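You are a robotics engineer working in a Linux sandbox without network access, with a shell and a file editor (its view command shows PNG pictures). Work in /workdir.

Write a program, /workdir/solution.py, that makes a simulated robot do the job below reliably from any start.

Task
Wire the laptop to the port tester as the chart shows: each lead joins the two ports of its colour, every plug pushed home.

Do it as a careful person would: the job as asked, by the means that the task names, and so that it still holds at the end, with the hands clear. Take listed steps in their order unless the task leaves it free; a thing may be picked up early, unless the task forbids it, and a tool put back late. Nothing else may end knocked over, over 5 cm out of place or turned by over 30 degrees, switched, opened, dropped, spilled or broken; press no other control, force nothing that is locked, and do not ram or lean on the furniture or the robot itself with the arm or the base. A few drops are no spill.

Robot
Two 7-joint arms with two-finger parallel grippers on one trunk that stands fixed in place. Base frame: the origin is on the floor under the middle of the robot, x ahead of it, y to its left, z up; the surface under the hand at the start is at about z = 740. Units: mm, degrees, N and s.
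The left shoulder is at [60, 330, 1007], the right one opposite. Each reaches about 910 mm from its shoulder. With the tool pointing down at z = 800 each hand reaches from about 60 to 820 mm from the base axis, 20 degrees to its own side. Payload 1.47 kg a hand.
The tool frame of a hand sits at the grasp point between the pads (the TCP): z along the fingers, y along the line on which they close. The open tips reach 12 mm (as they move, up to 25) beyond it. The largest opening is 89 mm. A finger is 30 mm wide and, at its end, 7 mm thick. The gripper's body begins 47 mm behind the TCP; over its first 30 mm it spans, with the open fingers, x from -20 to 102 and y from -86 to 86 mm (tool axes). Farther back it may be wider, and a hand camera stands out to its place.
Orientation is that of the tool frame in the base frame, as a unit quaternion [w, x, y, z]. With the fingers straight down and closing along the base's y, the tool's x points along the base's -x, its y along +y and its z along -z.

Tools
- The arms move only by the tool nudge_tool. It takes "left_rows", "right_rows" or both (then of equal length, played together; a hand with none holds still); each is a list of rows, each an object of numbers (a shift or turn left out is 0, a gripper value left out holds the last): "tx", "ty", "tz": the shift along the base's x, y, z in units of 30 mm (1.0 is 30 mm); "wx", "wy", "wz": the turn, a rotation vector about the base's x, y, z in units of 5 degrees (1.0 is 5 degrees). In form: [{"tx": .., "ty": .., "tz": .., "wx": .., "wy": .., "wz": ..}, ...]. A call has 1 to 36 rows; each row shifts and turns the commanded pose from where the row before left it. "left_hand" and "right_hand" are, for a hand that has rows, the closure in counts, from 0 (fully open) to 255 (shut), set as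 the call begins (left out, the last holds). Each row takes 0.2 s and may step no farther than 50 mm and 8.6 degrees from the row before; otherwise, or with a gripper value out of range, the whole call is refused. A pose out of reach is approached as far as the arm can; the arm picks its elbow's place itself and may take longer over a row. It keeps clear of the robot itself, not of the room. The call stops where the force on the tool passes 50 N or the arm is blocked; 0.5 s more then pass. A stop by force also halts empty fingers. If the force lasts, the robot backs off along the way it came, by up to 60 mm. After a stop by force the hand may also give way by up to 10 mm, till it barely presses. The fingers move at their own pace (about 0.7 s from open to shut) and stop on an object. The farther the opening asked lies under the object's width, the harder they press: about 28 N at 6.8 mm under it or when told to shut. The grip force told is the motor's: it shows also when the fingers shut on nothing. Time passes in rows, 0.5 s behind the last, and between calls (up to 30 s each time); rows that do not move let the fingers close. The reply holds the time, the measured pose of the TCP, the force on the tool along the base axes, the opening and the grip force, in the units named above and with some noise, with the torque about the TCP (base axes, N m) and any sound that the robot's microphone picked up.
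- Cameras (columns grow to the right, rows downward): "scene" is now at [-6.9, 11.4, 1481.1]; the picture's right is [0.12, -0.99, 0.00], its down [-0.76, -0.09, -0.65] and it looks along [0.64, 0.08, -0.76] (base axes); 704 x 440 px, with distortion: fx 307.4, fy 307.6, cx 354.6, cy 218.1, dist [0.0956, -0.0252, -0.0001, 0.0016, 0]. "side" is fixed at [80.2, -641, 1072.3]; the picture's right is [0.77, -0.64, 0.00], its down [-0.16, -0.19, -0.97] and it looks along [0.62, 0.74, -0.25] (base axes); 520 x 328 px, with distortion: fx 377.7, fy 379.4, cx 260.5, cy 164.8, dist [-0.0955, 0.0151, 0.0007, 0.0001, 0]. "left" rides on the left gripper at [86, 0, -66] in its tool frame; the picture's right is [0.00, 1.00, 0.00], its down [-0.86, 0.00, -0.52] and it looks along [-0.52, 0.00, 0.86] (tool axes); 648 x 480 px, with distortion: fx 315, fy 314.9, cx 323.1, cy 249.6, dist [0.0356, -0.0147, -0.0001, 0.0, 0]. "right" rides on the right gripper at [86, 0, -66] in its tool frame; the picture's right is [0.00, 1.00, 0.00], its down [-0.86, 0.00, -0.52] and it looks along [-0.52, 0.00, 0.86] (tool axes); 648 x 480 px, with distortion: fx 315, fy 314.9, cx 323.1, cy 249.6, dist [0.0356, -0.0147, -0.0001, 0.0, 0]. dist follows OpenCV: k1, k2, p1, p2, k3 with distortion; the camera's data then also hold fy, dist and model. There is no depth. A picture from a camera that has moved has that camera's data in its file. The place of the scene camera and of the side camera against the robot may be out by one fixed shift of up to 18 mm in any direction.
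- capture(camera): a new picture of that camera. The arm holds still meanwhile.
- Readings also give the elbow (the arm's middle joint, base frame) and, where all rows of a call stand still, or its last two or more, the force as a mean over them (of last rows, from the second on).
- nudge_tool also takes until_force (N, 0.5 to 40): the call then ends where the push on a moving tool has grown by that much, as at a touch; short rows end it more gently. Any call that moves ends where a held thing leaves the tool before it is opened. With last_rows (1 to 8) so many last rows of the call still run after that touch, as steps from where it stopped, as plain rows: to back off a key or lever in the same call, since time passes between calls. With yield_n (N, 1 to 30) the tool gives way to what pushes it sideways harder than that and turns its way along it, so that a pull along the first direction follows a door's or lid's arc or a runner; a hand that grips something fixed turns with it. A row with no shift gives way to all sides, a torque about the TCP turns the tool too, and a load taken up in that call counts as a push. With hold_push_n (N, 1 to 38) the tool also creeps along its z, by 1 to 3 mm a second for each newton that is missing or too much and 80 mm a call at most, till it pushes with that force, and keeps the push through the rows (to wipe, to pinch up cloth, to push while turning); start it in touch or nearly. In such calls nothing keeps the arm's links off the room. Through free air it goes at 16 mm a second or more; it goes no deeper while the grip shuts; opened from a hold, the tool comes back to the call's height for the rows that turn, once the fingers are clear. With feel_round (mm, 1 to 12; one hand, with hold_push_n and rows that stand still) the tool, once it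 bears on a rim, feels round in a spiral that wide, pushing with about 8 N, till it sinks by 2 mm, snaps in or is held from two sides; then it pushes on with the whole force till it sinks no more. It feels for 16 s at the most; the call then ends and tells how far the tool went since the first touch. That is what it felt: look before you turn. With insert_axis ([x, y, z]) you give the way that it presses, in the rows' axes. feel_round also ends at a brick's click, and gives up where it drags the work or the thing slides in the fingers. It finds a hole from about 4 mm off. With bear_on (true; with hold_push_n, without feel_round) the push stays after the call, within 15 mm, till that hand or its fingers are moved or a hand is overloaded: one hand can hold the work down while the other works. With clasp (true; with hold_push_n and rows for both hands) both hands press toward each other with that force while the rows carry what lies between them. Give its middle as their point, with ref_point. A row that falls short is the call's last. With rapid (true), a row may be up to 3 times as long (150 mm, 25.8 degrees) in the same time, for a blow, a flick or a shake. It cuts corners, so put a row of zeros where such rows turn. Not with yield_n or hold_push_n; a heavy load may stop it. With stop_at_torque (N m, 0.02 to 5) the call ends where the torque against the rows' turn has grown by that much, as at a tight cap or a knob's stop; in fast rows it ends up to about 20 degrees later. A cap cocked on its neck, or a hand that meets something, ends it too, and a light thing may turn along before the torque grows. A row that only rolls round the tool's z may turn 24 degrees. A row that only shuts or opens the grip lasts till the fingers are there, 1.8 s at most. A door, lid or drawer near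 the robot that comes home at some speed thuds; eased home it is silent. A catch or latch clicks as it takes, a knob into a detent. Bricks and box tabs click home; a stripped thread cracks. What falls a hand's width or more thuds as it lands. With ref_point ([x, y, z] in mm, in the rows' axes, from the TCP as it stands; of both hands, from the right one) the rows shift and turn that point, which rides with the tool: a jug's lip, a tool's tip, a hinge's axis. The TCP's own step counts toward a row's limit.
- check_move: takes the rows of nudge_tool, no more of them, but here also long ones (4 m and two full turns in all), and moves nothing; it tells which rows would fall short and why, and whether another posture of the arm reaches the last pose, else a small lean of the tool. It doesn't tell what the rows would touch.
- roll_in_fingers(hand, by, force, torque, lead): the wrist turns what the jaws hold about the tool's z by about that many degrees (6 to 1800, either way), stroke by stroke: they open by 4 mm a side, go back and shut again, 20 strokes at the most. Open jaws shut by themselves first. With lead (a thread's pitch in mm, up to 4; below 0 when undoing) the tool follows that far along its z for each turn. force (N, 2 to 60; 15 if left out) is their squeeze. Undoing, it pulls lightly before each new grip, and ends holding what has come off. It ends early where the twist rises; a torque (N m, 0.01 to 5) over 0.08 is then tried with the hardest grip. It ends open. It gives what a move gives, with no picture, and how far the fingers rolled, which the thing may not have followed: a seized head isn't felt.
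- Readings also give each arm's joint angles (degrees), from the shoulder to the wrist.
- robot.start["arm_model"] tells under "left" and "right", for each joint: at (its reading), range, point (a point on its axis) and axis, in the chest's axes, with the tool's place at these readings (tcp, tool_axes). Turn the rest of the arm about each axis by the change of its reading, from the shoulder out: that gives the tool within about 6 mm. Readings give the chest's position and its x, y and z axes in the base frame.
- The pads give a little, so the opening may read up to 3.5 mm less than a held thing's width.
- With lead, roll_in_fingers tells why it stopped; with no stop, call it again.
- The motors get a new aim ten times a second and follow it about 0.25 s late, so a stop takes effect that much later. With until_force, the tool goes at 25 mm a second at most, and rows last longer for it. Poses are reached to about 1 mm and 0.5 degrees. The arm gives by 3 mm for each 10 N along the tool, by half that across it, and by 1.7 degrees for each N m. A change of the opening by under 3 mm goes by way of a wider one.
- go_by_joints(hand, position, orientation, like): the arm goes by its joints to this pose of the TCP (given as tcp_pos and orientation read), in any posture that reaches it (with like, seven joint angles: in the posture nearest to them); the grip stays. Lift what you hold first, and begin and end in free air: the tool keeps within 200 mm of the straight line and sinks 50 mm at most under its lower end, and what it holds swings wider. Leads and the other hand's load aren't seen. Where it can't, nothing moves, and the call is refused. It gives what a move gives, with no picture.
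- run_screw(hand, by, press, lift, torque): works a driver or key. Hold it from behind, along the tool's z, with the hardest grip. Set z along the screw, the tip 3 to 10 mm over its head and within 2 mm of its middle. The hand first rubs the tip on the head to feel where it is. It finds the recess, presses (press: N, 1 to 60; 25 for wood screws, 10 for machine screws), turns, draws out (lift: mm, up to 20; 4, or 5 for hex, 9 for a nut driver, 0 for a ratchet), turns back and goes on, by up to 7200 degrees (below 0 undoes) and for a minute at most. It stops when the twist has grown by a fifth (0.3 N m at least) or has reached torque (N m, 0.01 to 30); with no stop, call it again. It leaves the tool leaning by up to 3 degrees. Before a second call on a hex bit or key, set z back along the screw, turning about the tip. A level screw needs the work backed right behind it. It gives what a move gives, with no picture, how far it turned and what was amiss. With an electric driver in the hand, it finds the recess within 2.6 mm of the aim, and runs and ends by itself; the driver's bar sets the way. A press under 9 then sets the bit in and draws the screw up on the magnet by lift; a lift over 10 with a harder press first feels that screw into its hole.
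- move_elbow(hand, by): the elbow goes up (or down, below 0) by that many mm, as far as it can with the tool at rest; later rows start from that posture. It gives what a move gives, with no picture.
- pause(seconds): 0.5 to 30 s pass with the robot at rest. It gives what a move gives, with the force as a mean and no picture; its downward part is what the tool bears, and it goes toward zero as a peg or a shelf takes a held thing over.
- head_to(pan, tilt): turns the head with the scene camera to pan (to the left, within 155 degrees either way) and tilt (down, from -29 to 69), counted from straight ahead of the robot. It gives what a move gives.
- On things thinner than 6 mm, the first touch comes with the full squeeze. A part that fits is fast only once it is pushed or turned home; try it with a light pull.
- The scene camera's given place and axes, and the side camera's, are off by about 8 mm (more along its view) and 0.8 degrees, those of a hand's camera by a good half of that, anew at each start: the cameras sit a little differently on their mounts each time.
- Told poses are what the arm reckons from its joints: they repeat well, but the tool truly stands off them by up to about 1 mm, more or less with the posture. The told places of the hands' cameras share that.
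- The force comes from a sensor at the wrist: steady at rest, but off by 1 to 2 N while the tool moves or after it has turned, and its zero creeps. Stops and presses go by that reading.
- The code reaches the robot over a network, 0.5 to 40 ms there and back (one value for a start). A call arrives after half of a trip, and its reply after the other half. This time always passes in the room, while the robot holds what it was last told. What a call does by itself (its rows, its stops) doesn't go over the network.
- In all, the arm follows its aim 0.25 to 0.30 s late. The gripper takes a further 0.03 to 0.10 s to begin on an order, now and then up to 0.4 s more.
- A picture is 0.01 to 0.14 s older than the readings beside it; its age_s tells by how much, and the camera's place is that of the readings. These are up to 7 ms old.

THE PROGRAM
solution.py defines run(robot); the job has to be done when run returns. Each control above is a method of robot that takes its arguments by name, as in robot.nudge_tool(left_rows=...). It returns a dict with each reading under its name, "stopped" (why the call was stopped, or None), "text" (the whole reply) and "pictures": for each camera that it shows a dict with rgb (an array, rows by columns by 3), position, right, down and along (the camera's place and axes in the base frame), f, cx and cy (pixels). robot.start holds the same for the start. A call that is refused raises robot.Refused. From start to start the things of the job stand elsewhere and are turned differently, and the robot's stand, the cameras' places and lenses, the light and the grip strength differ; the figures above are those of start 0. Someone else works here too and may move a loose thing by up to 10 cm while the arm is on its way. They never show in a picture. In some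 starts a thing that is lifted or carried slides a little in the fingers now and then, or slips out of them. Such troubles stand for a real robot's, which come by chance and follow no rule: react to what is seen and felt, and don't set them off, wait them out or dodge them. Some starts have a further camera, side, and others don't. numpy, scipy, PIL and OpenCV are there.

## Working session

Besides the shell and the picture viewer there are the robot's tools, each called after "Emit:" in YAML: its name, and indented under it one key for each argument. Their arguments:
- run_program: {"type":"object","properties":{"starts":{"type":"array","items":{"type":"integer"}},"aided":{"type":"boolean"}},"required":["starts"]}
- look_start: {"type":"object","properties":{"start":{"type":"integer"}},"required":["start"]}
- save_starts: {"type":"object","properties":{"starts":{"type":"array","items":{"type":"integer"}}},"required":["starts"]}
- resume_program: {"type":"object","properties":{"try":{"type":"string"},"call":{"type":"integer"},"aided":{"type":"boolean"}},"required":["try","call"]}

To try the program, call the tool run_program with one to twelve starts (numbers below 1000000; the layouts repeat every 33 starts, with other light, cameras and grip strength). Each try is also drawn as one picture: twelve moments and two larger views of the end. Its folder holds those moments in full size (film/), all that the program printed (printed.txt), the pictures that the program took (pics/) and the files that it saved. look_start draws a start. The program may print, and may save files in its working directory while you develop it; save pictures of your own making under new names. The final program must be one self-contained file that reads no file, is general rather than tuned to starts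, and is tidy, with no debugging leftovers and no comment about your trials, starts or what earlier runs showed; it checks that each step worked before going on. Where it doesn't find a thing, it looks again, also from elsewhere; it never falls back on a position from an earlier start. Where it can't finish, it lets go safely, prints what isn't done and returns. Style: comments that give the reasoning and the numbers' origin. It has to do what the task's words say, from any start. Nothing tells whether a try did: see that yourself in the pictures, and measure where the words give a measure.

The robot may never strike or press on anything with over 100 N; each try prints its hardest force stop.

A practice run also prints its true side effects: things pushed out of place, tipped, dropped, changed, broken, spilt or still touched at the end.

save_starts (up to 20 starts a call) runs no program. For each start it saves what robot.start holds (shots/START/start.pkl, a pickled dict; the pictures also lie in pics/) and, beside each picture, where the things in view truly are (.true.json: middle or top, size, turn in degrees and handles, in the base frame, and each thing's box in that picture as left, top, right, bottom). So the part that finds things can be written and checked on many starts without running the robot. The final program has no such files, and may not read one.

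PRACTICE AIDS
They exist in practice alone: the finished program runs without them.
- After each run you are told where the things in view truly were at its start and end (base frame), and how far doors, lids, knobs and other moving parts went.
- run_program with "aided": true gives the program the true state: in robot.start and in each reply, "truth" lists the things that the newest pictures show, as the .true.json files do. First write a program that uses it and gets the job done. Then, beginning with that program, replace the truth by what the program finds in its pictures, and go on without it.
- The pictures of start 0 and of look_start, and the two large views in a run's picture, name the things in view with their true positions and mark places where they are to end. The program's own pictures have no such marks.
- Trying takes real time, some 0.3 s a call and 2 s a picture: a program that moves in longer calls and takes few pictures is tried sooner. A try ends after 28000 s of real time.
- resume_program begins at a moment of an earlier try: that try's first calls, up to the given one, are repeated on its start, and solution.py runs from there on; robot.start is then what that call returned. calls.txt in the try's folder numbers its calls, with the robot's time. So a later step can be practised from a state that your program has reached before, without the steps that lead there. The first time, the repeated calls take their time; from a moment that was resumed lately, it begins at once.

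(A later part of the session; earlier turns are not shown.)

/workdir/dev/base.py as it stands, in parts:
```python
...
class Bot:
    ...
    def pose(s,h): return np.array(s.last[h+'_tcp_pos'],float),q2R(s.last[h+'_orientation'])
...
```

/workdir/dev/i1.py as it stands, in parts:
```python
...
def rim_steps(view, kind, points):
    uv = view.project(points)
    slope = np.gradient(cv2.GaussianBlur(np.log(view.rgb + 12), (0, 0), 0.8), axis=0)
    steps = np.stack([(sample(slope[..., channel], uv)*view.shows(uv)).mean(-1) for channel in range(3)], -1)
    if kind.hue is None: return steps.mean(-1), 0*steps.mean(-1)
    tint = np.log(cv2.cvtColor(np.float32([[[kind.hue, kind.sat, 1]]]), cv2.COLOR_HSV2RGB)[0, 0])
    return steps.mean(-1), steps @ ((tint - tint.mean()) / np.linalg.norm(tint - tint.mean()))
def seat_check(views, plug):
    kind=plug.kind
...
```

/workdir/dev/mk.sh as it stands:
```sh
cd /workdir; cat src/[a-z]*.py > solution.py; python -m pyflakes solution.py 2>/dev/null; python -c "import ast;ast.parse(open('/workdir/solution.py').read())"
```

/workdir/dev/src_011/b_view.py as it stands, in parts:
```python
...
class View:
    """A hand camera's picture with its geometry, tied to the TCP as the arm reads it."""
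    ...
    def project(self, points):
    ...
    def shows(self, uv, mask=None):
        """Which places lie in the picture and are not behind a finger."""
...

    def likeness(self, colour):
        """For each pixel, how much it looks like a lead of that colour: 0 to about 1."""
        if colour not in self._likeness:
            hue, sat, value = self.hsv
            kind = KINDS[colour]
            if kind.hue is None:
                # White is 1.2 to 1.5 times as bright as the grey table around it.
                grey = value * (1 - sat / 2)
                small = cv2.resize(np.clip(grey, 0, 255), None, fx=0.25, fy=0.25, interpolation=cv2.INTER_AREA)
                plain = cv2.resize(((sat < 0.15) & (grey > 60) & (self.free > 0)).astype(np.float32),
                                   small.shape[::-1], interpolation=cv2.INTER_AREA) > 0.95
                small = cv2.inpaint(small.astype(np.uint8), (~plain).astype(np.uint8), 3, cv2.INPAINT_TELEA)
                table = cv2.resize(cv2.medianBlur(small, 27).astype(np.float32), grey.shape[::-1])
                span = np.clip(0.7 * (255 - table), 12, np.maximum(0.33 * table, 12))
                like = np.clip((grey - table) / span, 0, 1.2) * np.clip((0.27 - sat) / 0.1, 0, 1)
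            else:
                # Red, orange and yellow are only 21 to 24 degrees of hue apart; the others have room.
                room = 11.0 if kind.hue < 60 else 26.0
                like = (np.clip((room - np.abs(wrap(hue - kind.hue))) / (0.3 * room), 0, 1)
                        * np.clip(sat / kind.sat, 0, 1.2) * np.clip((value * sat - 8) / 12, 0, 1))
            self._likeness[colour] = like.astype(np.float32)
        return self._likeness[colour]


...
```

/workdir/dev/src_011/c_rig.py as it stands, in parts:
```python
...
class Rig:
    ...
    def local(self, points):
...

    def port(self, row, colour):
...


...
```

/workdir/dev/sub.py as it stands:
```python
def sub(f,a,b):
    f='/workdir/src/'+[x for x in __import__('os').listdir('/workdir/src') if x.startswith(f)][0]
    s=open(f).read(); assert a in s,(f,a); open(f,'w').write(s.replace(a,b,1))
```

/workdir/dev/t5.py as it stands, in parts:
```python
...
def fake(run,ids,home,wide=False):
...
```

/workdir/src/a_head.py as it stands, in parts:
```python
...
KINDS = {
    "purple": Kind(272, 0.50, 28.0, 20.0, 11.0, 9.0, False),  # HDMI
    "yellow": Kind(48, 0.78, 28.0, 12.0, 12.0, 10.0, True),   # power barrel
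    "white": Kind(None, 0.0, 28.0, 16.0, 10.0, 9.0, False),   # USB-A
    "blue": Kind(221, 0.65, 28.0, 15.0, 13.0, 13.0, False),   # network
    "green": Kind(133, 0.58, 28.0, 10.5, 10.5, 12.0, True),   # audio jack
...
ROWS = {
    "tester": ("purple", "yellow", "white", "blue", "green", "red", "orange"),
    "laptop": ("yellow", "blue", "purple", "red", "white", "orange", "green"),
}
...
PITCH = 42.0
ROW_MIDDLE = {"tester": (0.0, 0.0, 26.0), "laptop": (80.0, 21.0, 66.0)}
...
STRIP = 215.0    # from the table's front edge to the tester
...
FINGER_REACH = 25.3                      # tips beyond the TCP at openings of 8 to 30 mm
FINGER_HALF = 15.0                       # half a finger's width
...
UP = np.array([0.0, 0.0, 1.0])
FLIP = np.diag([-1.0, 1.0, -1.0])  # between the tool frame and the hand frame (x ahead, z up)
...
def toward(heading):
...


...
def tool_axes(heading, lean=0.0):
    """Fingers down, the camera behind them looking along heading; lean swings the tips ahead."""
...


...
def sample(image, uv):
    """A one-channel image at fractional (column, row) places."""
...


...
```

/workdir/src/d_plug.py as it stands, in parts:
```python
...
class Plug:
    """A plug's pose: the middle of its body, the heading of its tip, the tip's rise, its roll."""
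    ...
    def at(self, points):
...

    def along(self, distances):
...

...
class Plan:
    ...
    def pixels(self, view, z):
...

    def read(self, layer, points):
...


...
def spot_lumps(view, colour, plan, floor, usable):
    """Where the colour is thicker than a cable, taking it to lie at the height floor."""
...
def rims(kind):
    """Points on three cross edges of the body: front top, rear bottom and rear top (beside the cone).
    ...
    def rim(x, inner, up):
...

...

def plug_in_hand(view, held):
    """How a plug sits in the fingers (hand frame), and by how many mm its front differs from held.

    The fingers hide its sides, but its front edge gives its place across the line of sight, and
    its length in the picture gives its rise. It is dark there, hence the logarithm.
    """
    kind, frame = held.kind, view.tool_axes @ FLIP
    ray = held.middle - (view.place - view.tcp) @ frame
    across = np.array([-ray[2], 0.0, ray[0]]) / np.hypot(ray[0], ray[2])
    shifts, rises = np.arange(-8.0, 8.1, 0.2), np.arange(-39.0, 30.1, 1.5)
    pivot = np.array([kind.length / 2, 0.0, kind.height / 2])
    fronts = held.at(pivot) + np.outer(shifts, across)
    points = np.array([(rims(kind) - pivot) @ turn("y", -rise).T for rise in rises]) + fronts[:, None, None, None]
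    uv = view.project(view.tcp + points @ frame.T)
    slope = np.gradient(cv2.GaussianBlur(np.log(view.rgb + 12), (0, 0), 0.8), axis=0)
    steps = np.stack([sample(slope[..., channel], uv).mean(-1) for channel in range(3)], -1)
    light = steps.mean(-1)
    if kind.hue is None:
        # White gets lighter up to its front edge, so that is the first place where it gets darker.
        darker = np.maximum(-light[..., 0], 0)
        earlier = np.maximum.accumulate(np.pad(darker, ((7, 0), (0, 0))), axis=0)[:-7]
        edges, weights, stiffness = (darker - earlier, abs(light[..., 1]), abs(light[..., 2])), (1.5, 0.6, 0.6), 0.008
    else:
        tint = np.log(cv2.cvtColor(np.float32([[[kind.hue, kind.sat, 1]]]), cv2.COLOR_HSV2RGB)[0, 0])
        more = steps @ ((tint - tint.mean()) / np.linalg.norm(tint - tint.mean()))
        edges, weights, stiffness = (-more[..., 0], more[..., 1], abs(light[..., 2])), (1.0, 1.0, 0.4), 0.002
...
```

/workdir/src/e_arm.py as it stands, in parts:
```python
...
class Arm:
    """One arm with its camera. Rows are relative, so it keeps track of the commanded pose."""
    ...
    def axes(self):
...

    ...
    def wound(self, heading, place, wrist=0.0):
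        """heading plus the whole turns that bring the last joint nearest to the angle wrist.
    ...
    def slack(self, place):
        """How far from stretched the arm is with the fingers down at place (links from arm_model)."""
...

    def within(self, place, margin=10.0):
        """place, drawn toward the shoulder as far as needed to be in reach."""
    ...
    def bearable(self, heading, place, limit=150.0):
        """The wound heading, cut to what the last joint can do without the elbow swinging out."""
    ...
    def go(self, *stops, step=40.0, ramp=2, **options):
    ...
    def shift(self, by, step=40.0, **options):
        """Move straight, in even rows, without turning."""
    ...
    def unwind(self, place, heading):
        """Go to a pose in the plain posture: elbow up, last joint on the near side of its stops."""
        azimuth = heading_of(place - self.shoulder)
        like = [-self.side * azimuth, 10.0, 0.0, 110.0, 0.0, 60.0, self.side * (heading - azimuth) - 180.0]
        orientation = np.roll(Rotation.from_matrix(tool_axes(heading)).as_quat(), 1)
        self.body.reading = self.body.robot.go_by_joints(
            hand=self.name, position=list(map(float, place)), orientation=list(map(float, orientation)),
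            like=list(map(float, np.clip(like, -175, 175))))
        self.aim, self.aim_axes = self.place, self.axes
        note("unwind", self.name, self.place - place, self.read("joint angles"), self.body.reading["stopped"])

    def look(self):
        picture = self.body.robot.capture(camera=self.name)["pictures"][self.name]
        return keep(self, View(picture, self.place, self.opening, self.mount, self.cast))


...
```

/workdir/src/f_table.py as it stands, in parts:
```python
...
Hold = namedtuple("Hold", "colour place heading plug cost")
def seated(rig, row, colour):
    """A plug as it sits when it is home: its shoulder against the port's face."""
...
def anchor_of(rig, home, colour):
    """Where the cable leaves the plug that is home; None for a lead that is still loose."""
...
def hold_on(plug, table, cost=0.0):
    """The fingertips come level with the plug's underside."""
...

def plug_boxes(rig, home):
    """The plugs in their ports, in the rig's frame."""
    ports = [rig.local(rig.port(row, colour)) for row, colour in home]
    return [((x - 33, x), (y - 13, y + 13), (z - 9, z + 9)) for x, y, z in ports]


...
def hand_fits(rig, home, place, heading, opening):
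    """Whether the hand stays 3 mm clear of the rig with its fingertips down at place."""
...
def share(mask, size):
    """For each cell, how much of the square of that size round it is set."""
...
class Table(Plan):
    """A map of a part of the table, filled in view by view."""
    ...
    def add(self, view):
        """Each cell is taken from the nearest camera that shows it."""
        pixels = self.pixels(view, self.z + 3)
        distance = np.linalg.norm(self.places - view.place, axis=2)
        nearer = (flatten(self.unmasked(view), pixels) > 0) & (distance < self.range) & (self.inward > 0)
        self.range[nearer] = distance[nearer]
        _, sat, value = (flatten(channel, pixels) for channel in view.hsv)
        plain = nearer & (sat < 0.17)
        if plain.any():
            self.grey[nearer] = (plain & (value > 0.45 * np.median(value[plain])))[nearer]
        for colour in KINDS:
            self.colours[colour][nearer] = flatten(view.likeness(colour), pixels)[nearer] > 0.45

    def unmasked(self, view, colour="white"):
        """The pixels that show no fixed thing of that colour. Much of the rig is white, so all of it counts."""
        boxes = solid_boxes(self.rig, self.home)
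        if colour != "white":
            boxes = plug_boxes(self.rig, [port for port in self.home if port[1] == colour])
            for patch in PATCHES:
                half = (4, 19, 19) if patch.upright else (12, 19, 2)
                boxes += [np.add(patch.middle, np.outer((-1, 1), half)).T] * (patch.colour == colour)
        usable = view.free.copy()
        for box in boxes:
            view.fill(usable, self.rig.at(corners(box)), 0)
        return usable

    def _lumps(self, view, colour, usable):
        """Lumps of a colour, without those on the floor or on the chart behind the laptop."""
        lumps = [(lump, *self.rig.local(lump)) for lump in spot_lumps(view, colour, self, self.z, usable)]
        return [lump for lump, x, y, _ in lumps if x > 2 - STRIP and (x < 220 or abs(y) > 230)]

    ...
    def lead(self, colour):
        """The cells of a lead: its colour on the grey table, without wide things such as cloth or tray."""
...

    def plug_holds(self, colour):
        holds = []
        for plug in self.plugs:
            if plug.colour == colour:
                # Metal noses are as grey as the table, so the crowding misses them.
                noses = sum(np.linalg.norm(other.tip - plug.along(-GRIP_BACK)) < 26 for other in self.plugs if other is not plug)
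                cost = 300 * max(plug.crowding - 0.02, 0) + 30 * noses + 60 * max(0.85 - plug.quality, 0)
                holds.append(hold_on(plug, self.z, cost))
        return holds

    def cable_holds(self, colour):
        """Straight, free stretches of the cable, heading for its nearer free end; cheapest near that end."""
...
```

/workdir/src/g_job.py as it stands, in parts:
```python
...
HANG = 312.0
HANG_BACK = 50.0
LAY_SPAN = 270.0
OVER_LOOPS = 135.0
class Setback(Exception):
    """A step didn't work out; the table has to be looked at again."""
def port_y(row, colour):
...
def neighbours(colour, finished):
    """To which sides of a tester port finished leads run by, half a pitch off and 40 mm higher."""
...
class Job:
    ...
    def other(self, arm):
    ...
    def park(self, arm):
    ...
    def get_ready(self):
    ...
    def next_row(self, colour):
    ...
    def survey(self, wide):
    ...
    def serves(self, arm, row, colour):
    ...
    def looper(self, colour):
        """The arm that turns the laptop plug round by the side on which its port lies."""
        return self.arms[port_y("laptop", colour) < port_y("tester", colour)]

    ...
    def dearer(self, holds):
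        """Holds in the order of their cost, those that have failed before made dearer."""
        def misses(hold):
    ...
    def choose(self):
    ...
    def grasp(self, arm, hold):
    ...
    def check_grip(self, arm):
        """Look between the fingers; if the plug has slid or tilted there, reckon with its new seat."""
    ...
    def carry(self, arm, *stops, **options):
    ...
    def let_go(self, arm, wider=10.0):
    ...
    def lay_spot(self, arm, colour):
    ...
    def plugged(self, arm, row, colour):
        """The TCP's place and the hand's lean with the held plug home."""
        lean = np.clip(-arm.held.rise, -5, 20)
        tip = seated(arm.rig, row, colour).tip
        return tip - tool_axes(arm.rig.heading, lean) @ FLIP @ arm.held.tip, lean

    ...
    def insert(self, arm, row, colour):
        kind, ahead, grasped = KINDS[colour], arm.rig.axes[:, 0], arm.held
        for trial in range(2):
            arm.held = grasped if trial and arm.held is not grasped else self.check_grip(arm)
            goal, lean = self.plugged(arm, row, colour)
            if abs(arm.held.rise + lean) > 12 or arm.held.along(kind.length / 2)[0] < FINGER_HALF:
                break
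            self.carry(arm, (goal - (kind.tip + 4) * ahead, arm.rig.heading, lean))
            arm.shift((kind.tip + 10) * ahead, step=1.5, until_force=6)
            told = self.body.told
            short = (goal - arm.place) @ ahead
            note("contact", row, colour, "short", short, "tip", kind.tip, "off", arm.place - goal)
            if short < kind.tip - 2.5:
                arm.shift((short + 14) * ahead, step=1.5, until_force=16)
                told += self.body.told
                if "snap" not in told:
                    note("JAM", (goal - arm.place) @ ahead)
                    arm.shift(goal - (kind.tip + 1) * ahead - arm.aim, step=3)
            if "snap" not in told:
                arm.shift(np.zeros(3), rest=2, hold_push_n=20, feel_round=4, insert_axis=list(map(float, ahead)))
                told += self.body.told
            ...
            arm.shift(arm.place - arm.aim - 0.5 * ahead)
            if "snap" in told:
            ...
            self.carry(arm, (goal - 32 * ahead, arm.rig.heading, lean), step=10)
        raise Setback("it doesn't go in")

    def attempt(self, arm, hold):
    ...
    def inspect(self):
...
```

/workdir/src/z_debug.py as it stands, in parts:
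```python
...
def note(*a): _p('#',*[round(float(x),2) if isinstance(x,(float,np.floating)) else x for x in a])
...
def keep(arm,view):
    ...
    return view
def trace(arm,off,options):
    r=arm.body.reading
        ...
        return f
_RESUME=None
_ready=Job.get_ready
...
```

```bash
cd /workdir && cp -r src dev/src_012 && cat > /tmp/e.py <<'E'
exec(open('/workdir/dev/sub.py').read())
# likeness: floor
sub('b','''                        * np.clip(sat / kind.sat, 0, 1.2) * np.clip((value * sat - 8) / 12, 0, 1))
''','''                        * np.clip(sat / kind.sat, 0, 1.2) * np.clip((value * sat - 8) / 12, 0, 1))
                if colour == "yellow":
                    like *= np.clip((sat - 0.22) / 0.15, 0, 1)  # the floor has that hue, up to a saturation of 0.25
''')
# plug: shared rim steps, seat check
sub('d','''def plug_in_hand(view, held):''','''def steps_at(view, kind, points):
    """How much lighter, and how much more of a plug's colour, the picture gets downward across each rim.

    The logarithm makes a step in the shade count as much as one in the light.
    """
    uv = view.project(points)
    slope = np.gradient(cv2.GaussianBlur(np.log(view.rgb + 12), (0, 0), 0.8), axis=0)
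    steps = np.stack([sample(slope[..., channel], uv).mean(-1) for channel in range(3)], -1)
    tint = np.log(cv2.cvtColor(np.float32([[[kind.hue or 0, kind.sat, 1]]]), cv2.COLOR_HSV2RGB)[0, 0])
    tint -= tint.mean()
    return steps.mean(-1), steps @ tint / max(np.linalg.norm(tint), 1e-6)


def plug_in_port(views, plug):
    """By how many mm a plug stands out of the seat given; None if it isn't there at all."""
    kind, outs = plug.kind, np.arange(-2.0, 14.1, 0.25)
    top = plug.at([(x, y * kind.width, kind.height / 2) for x in range(-12, 3, 2) for y in np.linspace(-0.35, 0.35, 5)])
    # Another lead may hide the plug in one view, but not in all.
    if all(np.mean(sample(view.likeness(plug.colour), view.project(top)) > 0.5) < 0.5 for view in views):
        return None
    score = 0.0
    for view in views:
        light, more = steps_at(view, kind, plug.at(rims(kind) - outs[:, None, None, None] * (1, 0, 0)))
        score += np.sqrt(np.maximum(light[:, 2], 0)) + np.sqrt(np.maximum(more[:, 1], 0))
    # The rear rims are found to 1 mm. Shadows behind a plug give edges too, so a doubt counts for home.
    return 0.0 if score[outs < 2].max() > 0.75 * score.max() else outs[score.argmax()]


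def plug_in_hand(view, held):''')
sub('d','''its length in the picture gives its rise. It is dark there, hence the logarithm.''','''its length in the picture gives its rise.''')
sub('d','''    uv = view.project(view.tcp + points @ frame.T)
    slope = np.gradient(cv2.GaussianBlur(np.log(view.rgb + 12), (0, 0), 0.8), axis=0)
    steps = np.stack([sample(slope[..., channel], uv).mean(-1) for channel in range(3)], -1)
    light = steps.mean(-1)
''','''    light, more = steps_at(view, kind, view.tcp + points @ frame.T)
''')
sub('d','''        tint = np.log(cv2.cvtColor(np.float32([[[kind.hue, kind.sat, 1]]]), cv2.COLOR_HSV2RGB)[0, 0])
        more = steps @ ((tint - tint.mean()) / np.linalg.norm(tint - tint.mean()))
''','')
# arm
sub('e','''        return keep(self, View(picture, self.place, self.opening, self.mount, self.cast))''','''        return View(picture, self.place, self.opening, self.mount, self.cast)''')
sub('e','''        self.body.reading = self.body.robot.go_by_joints(
            hand=self.name, position=list(map(float, place)), orientation=list(map(float, orientation)),
            like=list(map(float, np.clip(like, -175, 175))))
        self.aim, self.aim_axes = self.place, self.axes
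''','''        try:
            self.body.reading = self.body.robot.go_by_joints(
                hand=self.name, position=list(map(float, place)), orientation=list(map(float, orientation)),
                like=list(map(float, np.clip(like, -175, 175))))
            self.aim, self.aim_axes = self.place, self.axes
        except self.body.robot.Refused:
            note("REFUSED unwind")
            self.go((place, heading))
''')
sub('z','''def trace(''','''_look=Arm.look
Arm.look=lambda a: keep(a,_look(a))
def trace(''')
# table
sub('f','''def plug_boxes(rig, home):
    """The plugs in their ports, in the rig's frame."""
    ports = [rig.local(rig.port(row, colour)) for row, colour in home]
    return [((x - 33, x), (y - 13, y + 13), (z - 9, z + 9)) for x, y, z in ports]
''','''def raise_hold(views, hold):
    """A hold on a cable from the first view, at the height where the second view has that cable too."""
    stretch = hold.place + CABLE_Z * UP + np.outer(np.arange(-10.0, 11.0, 2.0), toward(hold.heading))
    rays = stretch - views[0].place
    points = stretch + np.multiply.outer(np.arange(61.0), rays / rays[:, 2:])
    uv = views[1].project(points)
    seen = np.minimum(sample(views[1].likeness(hold.colour), uv), 1) * views[1].shows(uv)
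    agreed = gaussian_filter1d(seen.mean(1), 1.5, mode="nearest")
    height = agreed.argmax()
    # Where there is room under the cable, the fingertips go 8 mm below its middle.
    place = np.r_[points[height].mean(0)[:2], hold.place[2] + max(height + CABLE_Z - 8, 0)]
    return hold._replace(place=place, cost=hold.cost + 0.2 * height) if agreed[height] > 0.45 else None


def plug_boxes(rig, home, length=33):
    """The plugs in their ports, in the rig's frame."""
    ports = [rig.local(rig.port(row, colour)) for row, colour in home]
    return [((x - length, x), (y - 13, y + 13), (z - 9, z + 9)) for x, y, z in ports]
''')
sub('f','''port[1] == colour])''','''port[1] == colour], 48)''')
sub('f','''self.pixels(view, self.z + 3)''','''self.pixels(view, self.z + CABLE_Z)''')
sub('f','''        """Lumps of a colour, without those on the floor or on the chart behind the laptop."""
        lumps = [(lump, *self.rig.local(lump)) for lump in spot_lumps(view, colour, self, self.z, usable)]
        return [lump for lump, x, y, _ in lumps if x > 2 - STRIP and (x < 220 or abs(y) > 230)]''',
'''        """Lumps of a colour, without those on the chart behind the laptop. White shows only against the table."""
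        lumps = [(lump, *self.rig.local(lump)) for lump in spot_lumps(view, colour, self, self.z, usable)]
        return [lump for lump, x, y, _ in lumps if (x > 2 - STRIP or colour != "white") and (x < 220 or abs(y) > 230)]''')
sub('f','''    def plug_holds(self, colour):''','''    def among_loops(self, places):
        """Where a hand that comes down would bear on a finished lead. 2 N on its loop can pull a plug."""
        x, y, _ = np.moveaxis(self.rig.local(places), -1, 0)
        ends = [[port_y(row, colour) for row in ROWS] for colour in KINDS if all((row, colour) in self.home for row in ROWS)]
        return (x > -LOOP_REACH - 20) & np.any([(min(ys) - 30 < y) & (y < max(ys) + 30) for ys in ends], 0)

    def plug_holds(self, colour):''')
sub('f''' ''' .strip(),'''                cost = 300 * max(plug.crowding - 0.02, 0) + 30 * noses + 60 * max(0.85 - plug.quality, 0)
''','''                cost = 300 * max(plug.crowding - 0.02, 0) + 30 * noses + 40 * self.among_loops(plug.middle)
                cost += 60 * max(0.85 - plug.quality, 0) + 30 * (plug.quality < 0.65)
''')
sub('f','''                    holds.append(Hold(colour, place,''','''                    cost += 40 * self.among_loops(place)
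                    holds.append(Hold(colour, place,''')
sub('a','''CABLE = 260.0    # between the two cones
''','''CABLE = 260.0    # between the two cones
CABLE_Z = 3.0    # the middle of a cable that lies on the table
''')
sub('a','''STRIP = 215.0    # from the table's front edge to the tester
''','''STRIP = 215.0       # from the table's front edge to the tester
LOOP_REACH = 110.0  # how far the loop of a finished lead stands out before the tester
''')
sub('a','''def turn(axis''','''def port_y(row, colour):
    return ROW_MIDDLE[row][1] + PITCH * (3 - ROWS[row].index(colour))


def turn(axis''')
# job
sub('g','''def port_y(row, colour):
    return ROW_MIDDLE[row][1] + PITCH * (3 - ROWS[row].index(colour))
''','''def rolls(colour):
    return KINDS[colour].width - KINDS[colour].height < 3


def rows_of(colour):
    return ("laptop", "tester") if rolls(colour) else ("tester", "laptop")
''')
sub('g','LAY_SPAN = 270.0','LAY_SPAN = {"tester": 270.0, "laptop": 280.0}')
sub('g','''not self.serves(self.looper(colour), "laptop", colour)''','''not self.serves(self.looper(colour), rows_of(colour)[1], colour)''')
sub('g','''for row in ROWS if (row, colour) not in self.home''','''for row in rows_of(colour) if (row, colour) not in self.home''')
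sub('g','(x - STRIP - 20,','(x - STRIP - 60,')
sub('g','''FINGER_REACH * UP) > 0
''','''FINGER_REACH * UP) > 10
''')
sub('g','''        """The arm that turns the laptop plug round by the side on which its port lies."""
        return self.arms[port_y("laptop", colour) < port_y("tester", colour)]''','''        """The arm that turns the second plug round by the side on which its port lies."""
        first, second = rows_of(colour)
        return self.arms[port_y(second, colour) < port_y(first, colour)]''')
sub('g','''if self.next_row(colour) == "tester"]''','''if anchor_of(self.rig, self.home, colour) is None]''')
sub('g','''                finished.append(colour)''','''                cost += 3 * sum(rolls(colour) and not rolls(lead) for lead in finished)
                finished.append(colour)''')
sub('g','''            near, again = (Table(arm.rig, self.home, *[(c - 130, c + 130) for c in hold.place[:2]]) for _ in views)''','''            near = Table(arm.rig, self.home, *[(c - 130, c + 130) for c in hold.place[:2]])''')
sub('g','''                again.add(views[1])
                # The two maps agree only where the cable lies on the table.
                lying = share(again.lead(hold.colour), 3)
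                holds = [h._replace(heading=hold.heading + (h.heading - hold.heading + 90) % 180 - 90)
                         for h in self.dearer(near.cable_holds(hold.colour)) if again.read(lying, h.place) > 0.4]
''','''                holds = [h._replace(heading=hold.heading + (h.heading - hold.heading + 90) % 180 - 90)
                         for h in self.dearer(near.cable_holds(hold.colour)) if h.cost < hold.cost + 25]
                holds = list(filter(None, (raise_hold(views, h) for h in holds)))
''')
a=open('/workdir/src/g_job.py').read()
i,j=a.index('    def lay_spot('),a.index('    def attempt(')
a=a[:i]+'''    def lay_spot(self, arm, colour):
        table, (first, second) = self.table, rows_of(colour)
        anchor = np.r_[anchor_of(self.rig, {(first, colour)}, colour)[:2], table.z]
        runs = np.arange(-89.0, 90.0, 2.0)
        tips = anchor - LAY_SPAN[first] * toward(runs)
        headings = arm.bearable(runs, tips + 80 * toward(runs), 145)
        # Plugging in drags the free plug 20 mm along, and the cable's spring moves it outward, a round one most.
        rests = tips + 20 * toward(runs) - (20 if rolls(colour) else 8) * self.rig.axes[:, 0]
        room = table.room(colour)
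        free = np.min([table.read(room, rests + back * toward(runs + 12 * np.sign(runs))) + 0.3 * max(back - 45, 0)
                       for back in range(0, 121, 15)], 0)
        cost = 2 * np.maximum(42 - free, 0) + 0.05 * abs(headings - runs) + rolls(colour) * np.maximum(abs(runs) - 52, 0)
        cost += 0.02 * np.maximum((85 if rolls(colour) else 110) - table.read(table.inward, rests), 0) ** 1.8
        cost += 3 * np.maximum(-arm.slack(tips + HANG_BACK * toward(headings) + HANG * UP), 0)
        # The bent cable leaves the free plug turned by 1.45 times the run's angle.
        grips = rests + 25 * toward(runs)
        takes = {a: self.serves(a, second, colour) & a.reaches(grips, 180 + 1.45 * runs, 25, 152) for a in self.arms}
        cost += 30 * ~np.any(list(takes.values()), 0) + 10 * ~takes[self.looper(colour)] + 40 * table.among_loops(grips)
        best = cost.argmin()
        return tips[best], headings[best], runs[best], cost[best]

    def lay_out(self, arm, row, colour):
        tip, last, run, cost = self.lay_spot(arm, colour)
        note("lay", cost, tip, last, run)
        first = arm.heading
        y = self.rig.local(arm.aim - 60 * toward(first))[1]
        top = arm.within(self.rig.at((-115, np.sign(y) * max(abs(y), 215) if abs(y) > 120 else y, HANG + 90)), 15)
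        self.carry(arm, (arm.aim + 60 * UP, first), (top, arm.bearable(first, top)), step=25, ramp=4)

        def hand(along, height):
            return arm.within(tip + along * toward(run) + HANG_BACK * toward(last) + height * UP, 3)

        self.carry(arm, (hand(-20, HANG + 70), last), ramp=5.4)
        self.carry(arm, (hand(-20, HANG + 10), last), (hand(90, HANG - 27), last), (hand(170, HANG - 97), 0.7 * last),
                   (self.way_in(arm, row, colour), self.rig.heading), step=22)
        return tip

    def way_in(self, arm, row, colour):
        """Where the hand comes down before a port: at the tester, to the side of a lead that runs by."""
        aside = -12 * sum(neighbours(colour, [c for r, c in self.home if r == "laptop"])) * (row == "tester")
        return arm.rig.at((ROW_MIDDLE[row][0] - 55, port_y(row, colour) + aside, OVER_LOOPS - (13 if row == "tester" else 5)))

    def plugged(self, arm, row, colour):
        """The TCP's place and the hand's lean with the held plug home."""
        lean = np.clip(-arm.held.rise, -5, 20)
        tip = seated(arm.rig, row, colour).tip
        return tip - tool_axes(arm.rig.heading, lean) @ FLIP @ arm.held.tip, lean

    def bring(self, arm, row, colour):
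        rig, stops = arm.rig, []
        goal, lean = self.plugged(arm, row, colour)
        above = self.way_in(arm, row, colour)
        anchor = anchor_of(rig, self.home, colour)
        if anchor is not None:
            out = (arm.aim - anchor)[:2]
            lifted = np.r_[anchor[:2] + out * min(1.0, 195 / np.linalg.norm(out)), rig.origin[2] + OVER_LOOPS]
            via = rig.at((-70, rig.local((anchor + goal) / 2)[1], OVER_LOOPS + 10))
            if row == "tester":
                via = rig.at((-100, port_y(row, colour) + 30 * self.looper(colour).side, OVER_LOOPS + 10))
            stops = [(arm.aim + 20 * UP, arm.heading), (arm.within(lifted), arm.heading), (via, 0.4 * arm.heading)]
        stops += [(place, rig.heading, lean) for place in (above, np.r_[above[:2], goal[2] + 4], goal - 32 * rig.axes[:, 0])]
        self.carry(arm, *stops, rest=1, step=30)

    def press(self, arm):
        """Push along the port with 16 N more, then with another 12 N. True once the plug is heard to snap in."""
        for force in (16, 12):
            arm.shift(20 * arm.rig.axes[:, 0], step=1.5, until_force=force)
            if "snap" in self.body.told:
                return True
            note("JAM", force, arm.rig.local(arm.place)[0])
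        return False

    def insert(self, arm, row, colour):
        kind, ahead, grasped = KINDS[colour], arm.rig.axes[:, 0], arm.held
        for trial in range(2):
            arm.held = grasped if trial and arm.held is not grasped else self.check_grip(arm)
            goal, lean = self.plugged(arm, row, colour)
            if abs(arm.held.rise + lean) > 12 or arm.held.along(kind.length / 2)[0] < FINGER_HALF:
                break
            self.carry(arm, (goal - (kind.tip + 4) * ahead, arm.rig.heading, lean))
            for feel in (False, True):
                if feel:
                    arm.shift(goal - (kind.tip + 1) * ahead - arm.aim, step=3)
                    arm.shift(np.zeros(3), rest=2, hold_push_n=20, feel_round=4, insert_axis=list(map(float, ahead)))
                else:
                    arm.shift((kind.tip + 10) * ahead, step=1.5, until_force=6)
                note("contact", row, colour, "short", (goal - arm.place) @ ahead, "tip", kind.tip, "off", arm.place - goal)
                entered = (goal - arm.place) @ ahead < kind.tip - 2.5
                if "snap" in self.body.told or entered and self.press(arm):
                    note("pushed", row, colour, "short", (goal - arm.place) @ ahead, True, "off", arm.place - goal)
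                    self.leave_home(arm, row, colour)
                    return
            note("NOSNAP")
            arm.shift(arm.place - arm.aim - 0.5 * ahead)
            self.carry(arm, (goal - 32 * ahead, arm.rig.heading, lean), step=10)
        raise Setback("it doesn't go in")

    def leave_home(self, arm, row, colour):
        """Take the push off before the fingers open, or the arm would spring ahead."""
        self.home.add((row, colour))
        arm.shift(arm.place - arm.aim - 0.5 * arm.rig.axes[:, 0])
        self.let_go(arm, 7.0)

'''+a[j:]
open('/workdir/src/g_job.py','w').write(a)
sub('g','self.lay_out(arm, colour)','self.lay_out(arm, row, colour)')
sub('g','''                if row == "laptop":
                    self.twisted''','''                if self.next_row(colour) is None:
                    self.twisted''')
sub('g','''        heading = arm.wound(hold.heading, hold.place)
        return (arm.slack(hold.place + FINGER_REACH * UP) > 8 and abs(arm.bearable(heading, hold.place, 160) - heading) < 1
                and hand_fits(self.rig, self.home, hold.place, hold.heading, opening))''','''        return arm.reaches(hold.place, hold.heading, 8, 160) and hand_fits(self.rig, self.home, hold.place, hold.heading, opening)''')
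sub('e','''    def wrist_limit(''','''    def reaches(self, tips, heading, margin, limit):
        """Whether the fingertips get there with margin to spare and the last joint within limit."""
        heading = self.wound(heading, tips)
        return (self.slack(tips + FINGER_REACH * UP) > margin) & (self.bearable(heading, tips, limit) == heading)

    def wrist_limit(''')
sub('g','''        cost += 1000 * (arm.slack(places + FINGER_REACH * UP) < 15) + 1000 * (arm.bearable(headings, places) != headings)
''','''        cost += 1000 * ~arm.reaches(places, headings, 15, 150) + 60 * (table.among_loops(places) | table.among_loops(ends))
''')
sub('g','''        for index in np.argsort(cost''','''        cost += 30 * ~np.any([a.reaches(ends, headings, 10, 150) for a in takers], 0)
        for index in np.argsort(cost''')
sub('g','''        for part, turned in ((0.1, 0.0), (0.5, 0.35), (0.9, 0.75)):
            place = np.r_[(arm.aim + part * (goal - arm.aim))[:2], table.z + OVER_LOOPS]
            if anchor is not None:
                taut = np.linalg.norm(place - 22 * UP - anchor) / (reach - 12)
                place = anchor + 22 * UP + (place - 22 * UP - anchor) / max(taut, 1.0)
''','''        for part, turned in ((0.1, 0.0), (0.5, 0.5), (1.0, 1.0)):
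            place = np.r_[(arm.aim + part * (goal - arm.aim))[:2], table.z + OVER_LOOPS]
            if anchor is not None:
                out = place - 22 * UP - anchor
                out[2] = min(out[2], 0.65 * (reach - 18))
                out[:2] *= min(1.0, np.sqrt((reach - 18) ** 2 - out[2] ** 2) / np.linalg.norm(out[:2]))
                place = anchor + 22 * UP + out
''')
a=open('/workdir/src/g_job.py').read()
i=a.index('    def inspect(')
a=a[:i]+'''    def inspect(self):
        """Look at all ports from three places. Plugs that are gone count as loose again; gives those that stand out."""
        views = []
        for y in (95, 10, -75):
            place = self.rig.at((35, y, 180))
            arm = max(self.arms, key=lambda a: min(a.slack(place), 30) - 0.01 * np.linalg.norm(a.aim - place))
            self.park(self.other(arm))
            arm.go((arm.within(place), arm.bearable(arm.side * 5.0, place, 165)), opening=80, rest=1)
            views.append(arm.look())
        outs = {port: plug_in_port(views, seated(self.rig, *port)) for port in self.home}
        note("inspect", {port: out for port, out in outs.items() if out != 0})
        self.home -= {port for port, out in outs.items() if out is None}
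        return {port: out for port, out in outs.items() if out}

    def push_home(self, row, colour, out):
        arm = max(self.arms, key=lambda a: a.slack(self.rig.port(row, colour)))
        self.park(self.other(arm))
        plug = seated(arm.rig, row, colour)
        try:
            self.grasp(arm, hold_on(Plug(colour, (*plug.along(-out), *plug.pose[3:])), 0))
            self.press(arm)
            self.leave_home(arm, row, colour)
        except Setback:
            self.let_go(arm, 7.0)

    def work(self):
        wide = True
        for _ in range(_TRIES):
            if len(self.home) == 14:
                self.proud = self.inspect()
                if len(self.home) == 14 and not self.proud:
                    return
                for (row, colour), out in self.proud.items():
                    self.push_home(row, colour, out)
                continue
            self.survey(wide)
            arm, hold = self.choose()
            if hold is None:
                if wide:
                    break
                wide = True
                continue
            wide = False
            self.misses.append(hold)
            try:
                if self.attempt(arm, hold):
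                    self.misses = [miss for miss in self.misses if miss.colour != hold.colour]
            except Setback as setback:
                note("SETBACK", setback)
                wide = True
                arm.look()
                self.let_go(arm)
        self.proud = self.inspect()


def run(robot):
    job = Job(robot)
    job.get_ready()
    job.work()
    for arm in job.arms:
        job.park(arm)
    print(len(job.home), "home", job.proud)
'''
open('/workdir/src/g_job.py','w').write(a)
sub('z','_RESUME=None','_RESUME=None; _TRIES=24')
E
python /tmp/e.py && sh dev/mk.sh && python -c "import solution" && rm -f log.txt && cat > /tmp/a.py <<'E'
__name__='x'
exec(open('/workdir/dev/t5.py').read())
for run in ('012_start12','012_start17','012_start2','012_start22','012_start24','012_start3','012_start5','012_start9'):
    j=fake(run,(15,16,17,18),[],True); print(run,j.rig.origin); t0=time.time(); a,h=j.choose(); print(time.time()-t0, a.name,h.colour,j.lay_spot(a,h.colour))
E
python /tmp/a.py 2>&1 | grep -v '^\[' | cut -c1-330
```

```text
  File "/tmp/e.py", line 145
    sub('g','''if self.next_row(colour) == "tester"]''','''if anchor_of(self.rig, self.home, colour) is None]''')
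                                                   ^
SyntaxError: closing parenthesis ']' does not match opening parenthesis '(' on line 110
```

```bash
cd /workdir && python - <<'E'
s=open('/tmp/e.py').read()
s=s.replace("sub('f''' ''' .strip(),","sub('f',")
open('/tmp/e.py','w').write(s)
E
python /tmp/e.py && sh dev/mk.sh && python -c "import solution" && rm -f log.txt && cat > /tmp/a.py <<'E'
__name__='x'
exec(open('/workdir/dev/t5.py').read())
for run in ('012_start12','012_start17','012_start2','012_start22','012_start24','012_start3','012_start5','012_start9'):
    j=fake(run,(15,16,17,18),[],True); print(run,j.rig.origin); t0=time.time(); a,h=j.choose(); print(time.time()-t0, a.name,h.colour,j.lay_spot(a,h.colour))
E
python /tmp/a.py 2>&1 | grep -v '^\[' | sed 's/np.float64//g' | cut -c1-330
```

```text
  # cover {}
012_start12 [610.88  89.19 740.3 ]
  # options purple/l/p 87.2 yellow/l/p 81.6 yellow/r/p 86.8 white/l/p 92.3 blue/l/p 95.0 green/l/p 80.4 red/r/p 101.6 orange/l/p 95.7 orange/r/p 97.3 {'purple': 6.0, 'yellow': 0.0, 'white': 11.0, 'blue': 15.0, 'green': 0.0, 'red': 12.0, 'orange': 15.0}
1.8882367610931396 left green (array([478.98, 201.92, 740.3 ]), (12.934268316465563), (-51.0), (4.246213548960421))
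  # cover {('green', 'purple'): 16, ('blue', 'white'): 10, ('white', 'blue'): 7}
012_start17 [610.38 -10.26 740.5 ]
  # options purple/l/c 130.6 yellow/r/p 85.4 white/l/p 92.7 blue/l/p 98.3 green/l/p 88.2 red/r/p 85.7 orange/l/p 108.0 orange/r/p 107.3 {'purple': 13.0, 'yellow': 0.0, 'white': 3.0, 'blue': 18.0, 'green': 3.0, 'red': 6.0, 'orange': 26.0}
2.2074337005615234 right yellow (array([484.81, -86.56, 740.5 ]), (-1.984204873849933), (53.0), (3.9875672737008006))
  # cover {}
012_start2 [ 609.75 -111.08  740.  ]
  # options purple/l/p 87.8 purple/r/p 83.6 yellow/r/p 94.4 white/l/p 100.8 blue/l/p 87.2 green/l/p 86.7 green/r/p 81.6 red/r/p 111.9 orange/r/p 108.2 {'purple': 3.0, 'yellow': 9.0, 'white': 11.0, 'blue': 5.0, 'green': 0.0, 'red': 27.0, 'orange': 27.0}
2.388829469680786 right green (array([485.43,   7.61, 740.  ]), (-53.0), (-53.0), (11.076722148885597))
  # cover {('orange', 'yellow'): 62, ('yellow', 'orange'): 3}
012_start22 [ 610.61 -210.91  739.9 ]
  # options purple/l/p 98.3 purple/r/p 87.3 yellow/r/p 80.5 white/l/p 108.9 white/r/p 92.5 blue/l/p 100.4 blue/r/p 83.7 green/l/p 86.7 green/r/p 81.5 red/r/p 102.3 orange/r/p 100.2 {'purple': 6.0, 'yellow': 0.0, 'white': 11.0, 'blue': 3.0, 'green': 0.0, 'red': 21.0, 'orange': 19.0}
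2.4462263584136963 right yellow (array([ 485.76, -287.43,  739.9 ]), (-22.338450372069104), (53.0), (4.907824751387498))
  # cover {('red', 'yellow'): 27, ('green', 'white'): 11}
012_start24 [609.94 -11.41 739.9 ]
  # options purple/l/p 93.5 purple/r/p 94.3 yellow/r/p 90.4 white/l/p 98.7 blue/l/p 95.0 green/l/p 94.3 red/r/p 84.1 orange/l/p 111.9 orange/r/p 111.0 {'purple': 12.0, 'yellow': 5.0, 'white': 13.0, 'blue': 15.0, 'green': 5.0, 'red': 0.0, 'orange': 23.0}
2.338874340057373 right red (array([ 486.3 , -350.82,  739.9 ]), (-28.089183233548226), (71.0), (27.680793380223474))
  # cover {('green', 'purple'): 63, ('purple', 'green'): 59}
012_start3 [ 610.11 -110.94  739.9 ]
  # options purple/l/p 85.3 purple/r/p 83.6 yellow/r/p 94.4 white/l/p 103.3 blue/l/p 86.9 green/l/p 87.0 green/r/p 81.5 red/r/p 115.5 orange/r/p 108.2 {'purple': 3.0, 'yellow': 9.0, 'white': 11.0, 'blue': 5.0, 'green': 0.0, 'red': 27.0, 'orange': 27.0}
2.3396267890930176 right green (array([478.38,   1.87, 739.9 ]), (-51.0), (-51.0), (10.979147962864776))
  # cover {('blue', 'white'): 15, ('yellow', 'red'): 30}
012_start5 [609.81  39.01 738.9 ]
  # options purple/l/p 89.2 purple/r/p 95.1 yellow/r/p 85.4 white/l/p 86.8 blue/l/p 93.9 green/l/p 92.4 red/r/p 101.8 orange/r/p 90.7 {'purple': 8.0, 'yellow': 0.0, 'white': 7.0, 'blue': 14.0, 'green': 7.0, 'red': 16.0, 'orange': 11.0}
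2.3674569129943848 right yellow (array([477.51, -31.57, 738.9 ]), (2.6234722274188016), (51.0), (3.621013684959901))
  # cover {('green', 'purple'): 64, ('red', 'yellow'): 33, ('orange', 'yellow'): 63, ('yellow', 'red'): 3, ('orange', 'red'): 67, ('yellow', 'orange'): 60, ('red', 'orange'): 150}
012_start9 [610.15 -11.13 739.7 ]
  # options purple/l/p 96.6 purple/r/p 97.4 yellow/r/p 87.3 white/l/p 87.6 white/r/p 85.7 blue/l/p 95.0 green/l/c 117.3 red/r/p 81.3 orange/r/p 126.2 {'purple': 15.0, 'yellow': 2.0, 'white': 5.0, 'blue': 15.0, 'green': 5.0, 'red': 0.0, 'orange': 31.0}
2.33505916595459 right red (array([477.83, 156.75, 739.7 ]), (-69.0), (-69.0), (10.633619517545565))
```

Emit:
run_program:
  starts: [17,2,12,3]
  aided: true

```text
start 17: the program ran to its end; ended at 806 s after 426 calls; force stops 0; side effects: none; picture: runs/013_start17/film.png
truly, at the start (base frame, mm): yellow lead middle [723.0, -303.0, 743.0]; yellow plug middle [874.0, -286.0, 746.0], turned -84.0 degrees; yellow plug middle [573.0, -320.0, 746.0], turned -84.0 degrees; blue lead middle [693.0, 342.0, 745.0]; blue plug middle [841.0, 384.0, 747.0], turned -71.0 degrees; blue plug middle [543.0, 308.0, 746.0], turned -80.0 degrees; purple lead middle [715.0, 247.0, 743.0]; purple plug middle [866.0, 238.0, 745.0], turned -93.0 degrees; purple plug middle [564.0, 254.0, 745.0], turned -95.0 degrees; red lead middle [653.0, -360.0, 743.0]; red plug middle [803.0, -381.0, 745.0], turned -98.0 degrees; red plug middle [503.0, -339.0, 745.0], turned -98.0 degrees; white lead middle [735.0, 365.0, 743.0]; white plug middle [872.0, 301.0, 745.0], turned -110.0 degrees; white plug middle [599.0, 434.0, 745.0], turned -111.0 degrees; orange lead middle [643.0, -200.0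, 743.0]
truly, at the end (base frame, mm): yellow lead middle [564.0, 118.0, 767.0]; yellow plug middle [597.0, 73.0, 765.0], turned -90.0 degrees; yellow plug middle [677.0, 136.0, 806.0], turned 90.0 degrees; blue lead middle [566.0, 52.0, 767.0]; blue plug middle [598.0, -11.0, 765.0], turned -90.0 degrees; blue plug middle [679.0, 94.0, 806.0], turned 90.0 degrees; purple lead middle [569.0, 102.0, 796.0]; purple plug middle [676.0, 52.0, 807.0], turned -90.0 degrees; purple plug middle [596.0, 115.0, 766.0], turned 90.0 degrees; red lead middle [564.0, -39.0, 777.0]; red plug middle [676.0, 10.0, 806.0], turned -89.0 degrees; red plug middle [596.0, -95.0, 766.0], turned 90.0 degrees; white lead middle [572.0, 23.0, 784.0]; white plug middle [677.0, -32.0, 806.0], turned -90.0 degrees; white plug middle [597.0, 31.0, 766.0], turned 90.0 degrees; orange lead middle [565.0, -118.0, 790.0]
14 home {}

start 2: the program ran to its end; ended at 767 s after 390 calls; force stops 0; side effects: none; picture: runs/013_start2/film.png
truly, at the start (base frame, mm): yellow lead middle [682.0, -410.0, 743.0]; yellow plug middle [832.0, -431.0, 746.0], turned -98.0 degrees; yellow plug middle [531.0, -390.0, 746.0], turned -98.0 degrees; blue lead middle [690.0, 350.0, 743.0]; blue plug middle [843.0, 351.0, 746.0], turned -89.0 degrees; blue plug middle [536.0, 346.0, 746.0], turned -89.0 degrees; purple lead middle [651.0, 90.0, 743.0]; purple plug middle [801.0, 107.0, 745.0], turned -83.0 degrees; purple plug middle [501.0, 69.0, 745.0], turned -83.0 degrees; red lead middle [608.0, -485.0, 743.0]; red plug middle [760.0, -488.0, 745.0], turned -91.0 degrees; red plug middle [457.0, -482.0, 745.0], turned -91.0 degrees; white lead middle [704.0, 256.0, 743.0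]; white plug middle [852.0, 289.0, 745.0], turned -78.0 degrees; white plug middle [556.0, 225.0, 745.0], turned -78.0 degrees; orange lead middle [628.0, -334.0, 743.0]
truly, at the end (base frame, mm): yellow lead middle [566.0, 12.0, 768.0]; yellow plug middle [596.0, -27.0, 767.0], turned -88.0 degrees; yellow plug middle [677.0, 36.0, 806.0], turned 90.0 degrees; blue lead middle [574.0, -42.0, 772.0]; blue plug middle [598.0, -111.0, 766.0], turned -90.0 degrees; blue plug middle [678.0, -6.0, 806.0], turned 90.0 degrees; purple lead middle [563.0, -30.0, 769.0]; purple plug middle [676.0, -49.0, 806.0], turned -88.0 degrees; purple plug middle [596.0, 15.0, 767.0], turned 90.0 degrees; red lead middle [569.0, -141.0, 784.0]; red plug middle [676.0, -90.0, 806.0], turned -90.0 degrees; red plug middle [596.0, -195.0, 766.0], turned 90.0 degrees; white lead middle [566.0, -114.0, 770.0]; white plug middle [676.0, -132.0, 806.0], turned -90.0 degrees; white plug middle [596.0, -69.0, 766.0], turned 90.0 degrees; orange lead middle [567.0, -225.0, 795.0]
14 home {}

start 12: the program ran to its end; ended at 749 s after 385 calls; force stops 0; side effects: none; picture: runs/013_start12/film.png
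truly, at the start (base frame, mm): yellow lead middle [639.0, -193.0, 743.0]; yellow plug middle [790.0, -205.0, 746.0], turned -95.0 degrees; yellow plug middle [487.0, -182.0, 746.0], turned -94.0 degrees; blue lead middle [675.0, 508.0, 743.0]; blue plug middle [828.0, 504.0, 746.0], turned -91.0 degrees; blue plug middle [521.0, 509.0, 746.0], turned -91.0 degrees; purple lead middle [618.0, 310.0, 743.0]; purple plug middle [769.0, 317.0, 745.0], turned -87.0 degrees; purple plug middle [466.0, 300.0, 745.0], turned -87.0 degrees; red lead middle [671.0, -309.0, 743.0]; red plug middle [822.0, -300.0, 745.0], turned -87.0 degrees; red plug middle [520.0, -318.0, 745.0], turned -87.0 degrees; white lead middle [714.0, 411.0, 743.0]; white plug middle [865.0, 415.0, 745.0], turned -89.0 degrees; white plug middle [562.0, 409.0, 745.0], turned -89.0 degrees; orange lead middle [739.0, -135.0, 743.0]
truly, at the end (base frame, mm): yellow lead middle [586.0, 175.0, 771.0]; yellow plug middle [597.0, 173.0, 766.0], turned -90.0 degrees; yellow plug middle [677.0, 236.0, 806.0], turned 90.0 degrees; blue lead middle [596.0, 124.0, 775.0]; blue plug middle [598.0, 89.0, 766.0], turned -90.0 degrees; blue plug middle [679.0, 194.0, 806.0], turned 90.0 degrees; purple lead middle [569.0, 201.0, 790.0]; purple plug middle [676.0, 152.0, 806.0], turned -90.0 degrees; purple plug middle [596.0, 215.0, 766.0], turned 90.0 degrees; red lead middle [566.0, 70.0, 775.0]; red plug middle [676.0, 110.0, 806.0], turned -90.0 degrees; red plug middle [597.0, 5.0, 766.0], turned 90.0 degrees; white lead middle [572.0, 124.0, 783.0]; white plug middle [676.0, 68.0, 806.0], turned -90.0 degrees; white plug middle [596.0, 131.0, 767.0], turned 91.0 degrees; orange lead middle [567.0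, -22.0, 795.0]
14 home {}

start 3: the program ran to its end; ended at 693 s after 357 calls; force stops 0; side effects: purple test lead laptop on the floor; purple test lead tester on the floor; picture: runs/013_start3/film.png
truly, at the start (base frame, mm): yellow lead middle [645.0, -390.0, 743.0]; yellow plug middle [793.0, -354.0, 746.0], turned -76.0 degrees; yellow plug middle [498.0, -427.0, 746.0], turned -76.0 degrees; blue lead middle [713.0, 340.0, 743.0]; blue plug middle [861.0, 301.0, 746.0], turned -104.0 degrees; blue plug middle [563.0, 377.0, 746.0], turned -104.0 degrees; purple lead middle [644.0, 109.0, 744.0]; purple plug middle [795.0, 112.0, 745.0], turned -87.0 degrees; purple plug middle [493.0, 101.0, 745.0], turned -86.0 degrees; red lead middle [731.0, -427.0, 743.0]; red plug middle [879.0, -394.0, 745.0], turned -77.0 degrees; red plug middle [583.0, -461.0, 745.0], turned -77.0 degrees; white lead middle [733.0, 241.0, 743.0]; white plug middle [884.0, 243.0, 745.0], turned -90.0 degrees; white plug middle [581.0, 243.0, 745.0], turned -90.0 degrees; orange lead middle [599.0, -288.0, 743.0]
truly, at the end (base frame, mm): yellow lead middle [566.0, 12.0, 766.0]; yellow plug middle [597.0, -27.0, 766.0], turned -88.0 degrees; yellow plug middle [677.0, 36.0, 806.0], turned 90.0 degrees; blue lead middle [574.0, -41.0, 772.0]; blue plug middle [598.0, -111.0, 766.0], turned -91.0 degrees; blue plug middle [678.0, -6.0, 806.0], turned 90.0 degrees; purple lead middle [364.0, -21.0, 4.0]; purple plug middle [363.0, 128.0, 5.0], turned -175.0 degrees; red lead middle [567.0, -141.0, 782.0]; red plug middle [675.0, -90.0, 806.0], turned -90.0 degrees; red plug middle [596.0, -195.0, 766.0], turned 89.0 degrees; white lead middle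 [566.0, -114.0, 770.0]; white plug middle [676.0, -132.0, 807.0], turned -90.0 degrees; white plug middle [597.0, -69.0, 766.0], turned 90.0 degrees; orange lead middle [568.0, -225.0, 794.0]; orange plug middle [675.0, -174.0, 806.0], turned -89.0 degrees
12 home {}
```

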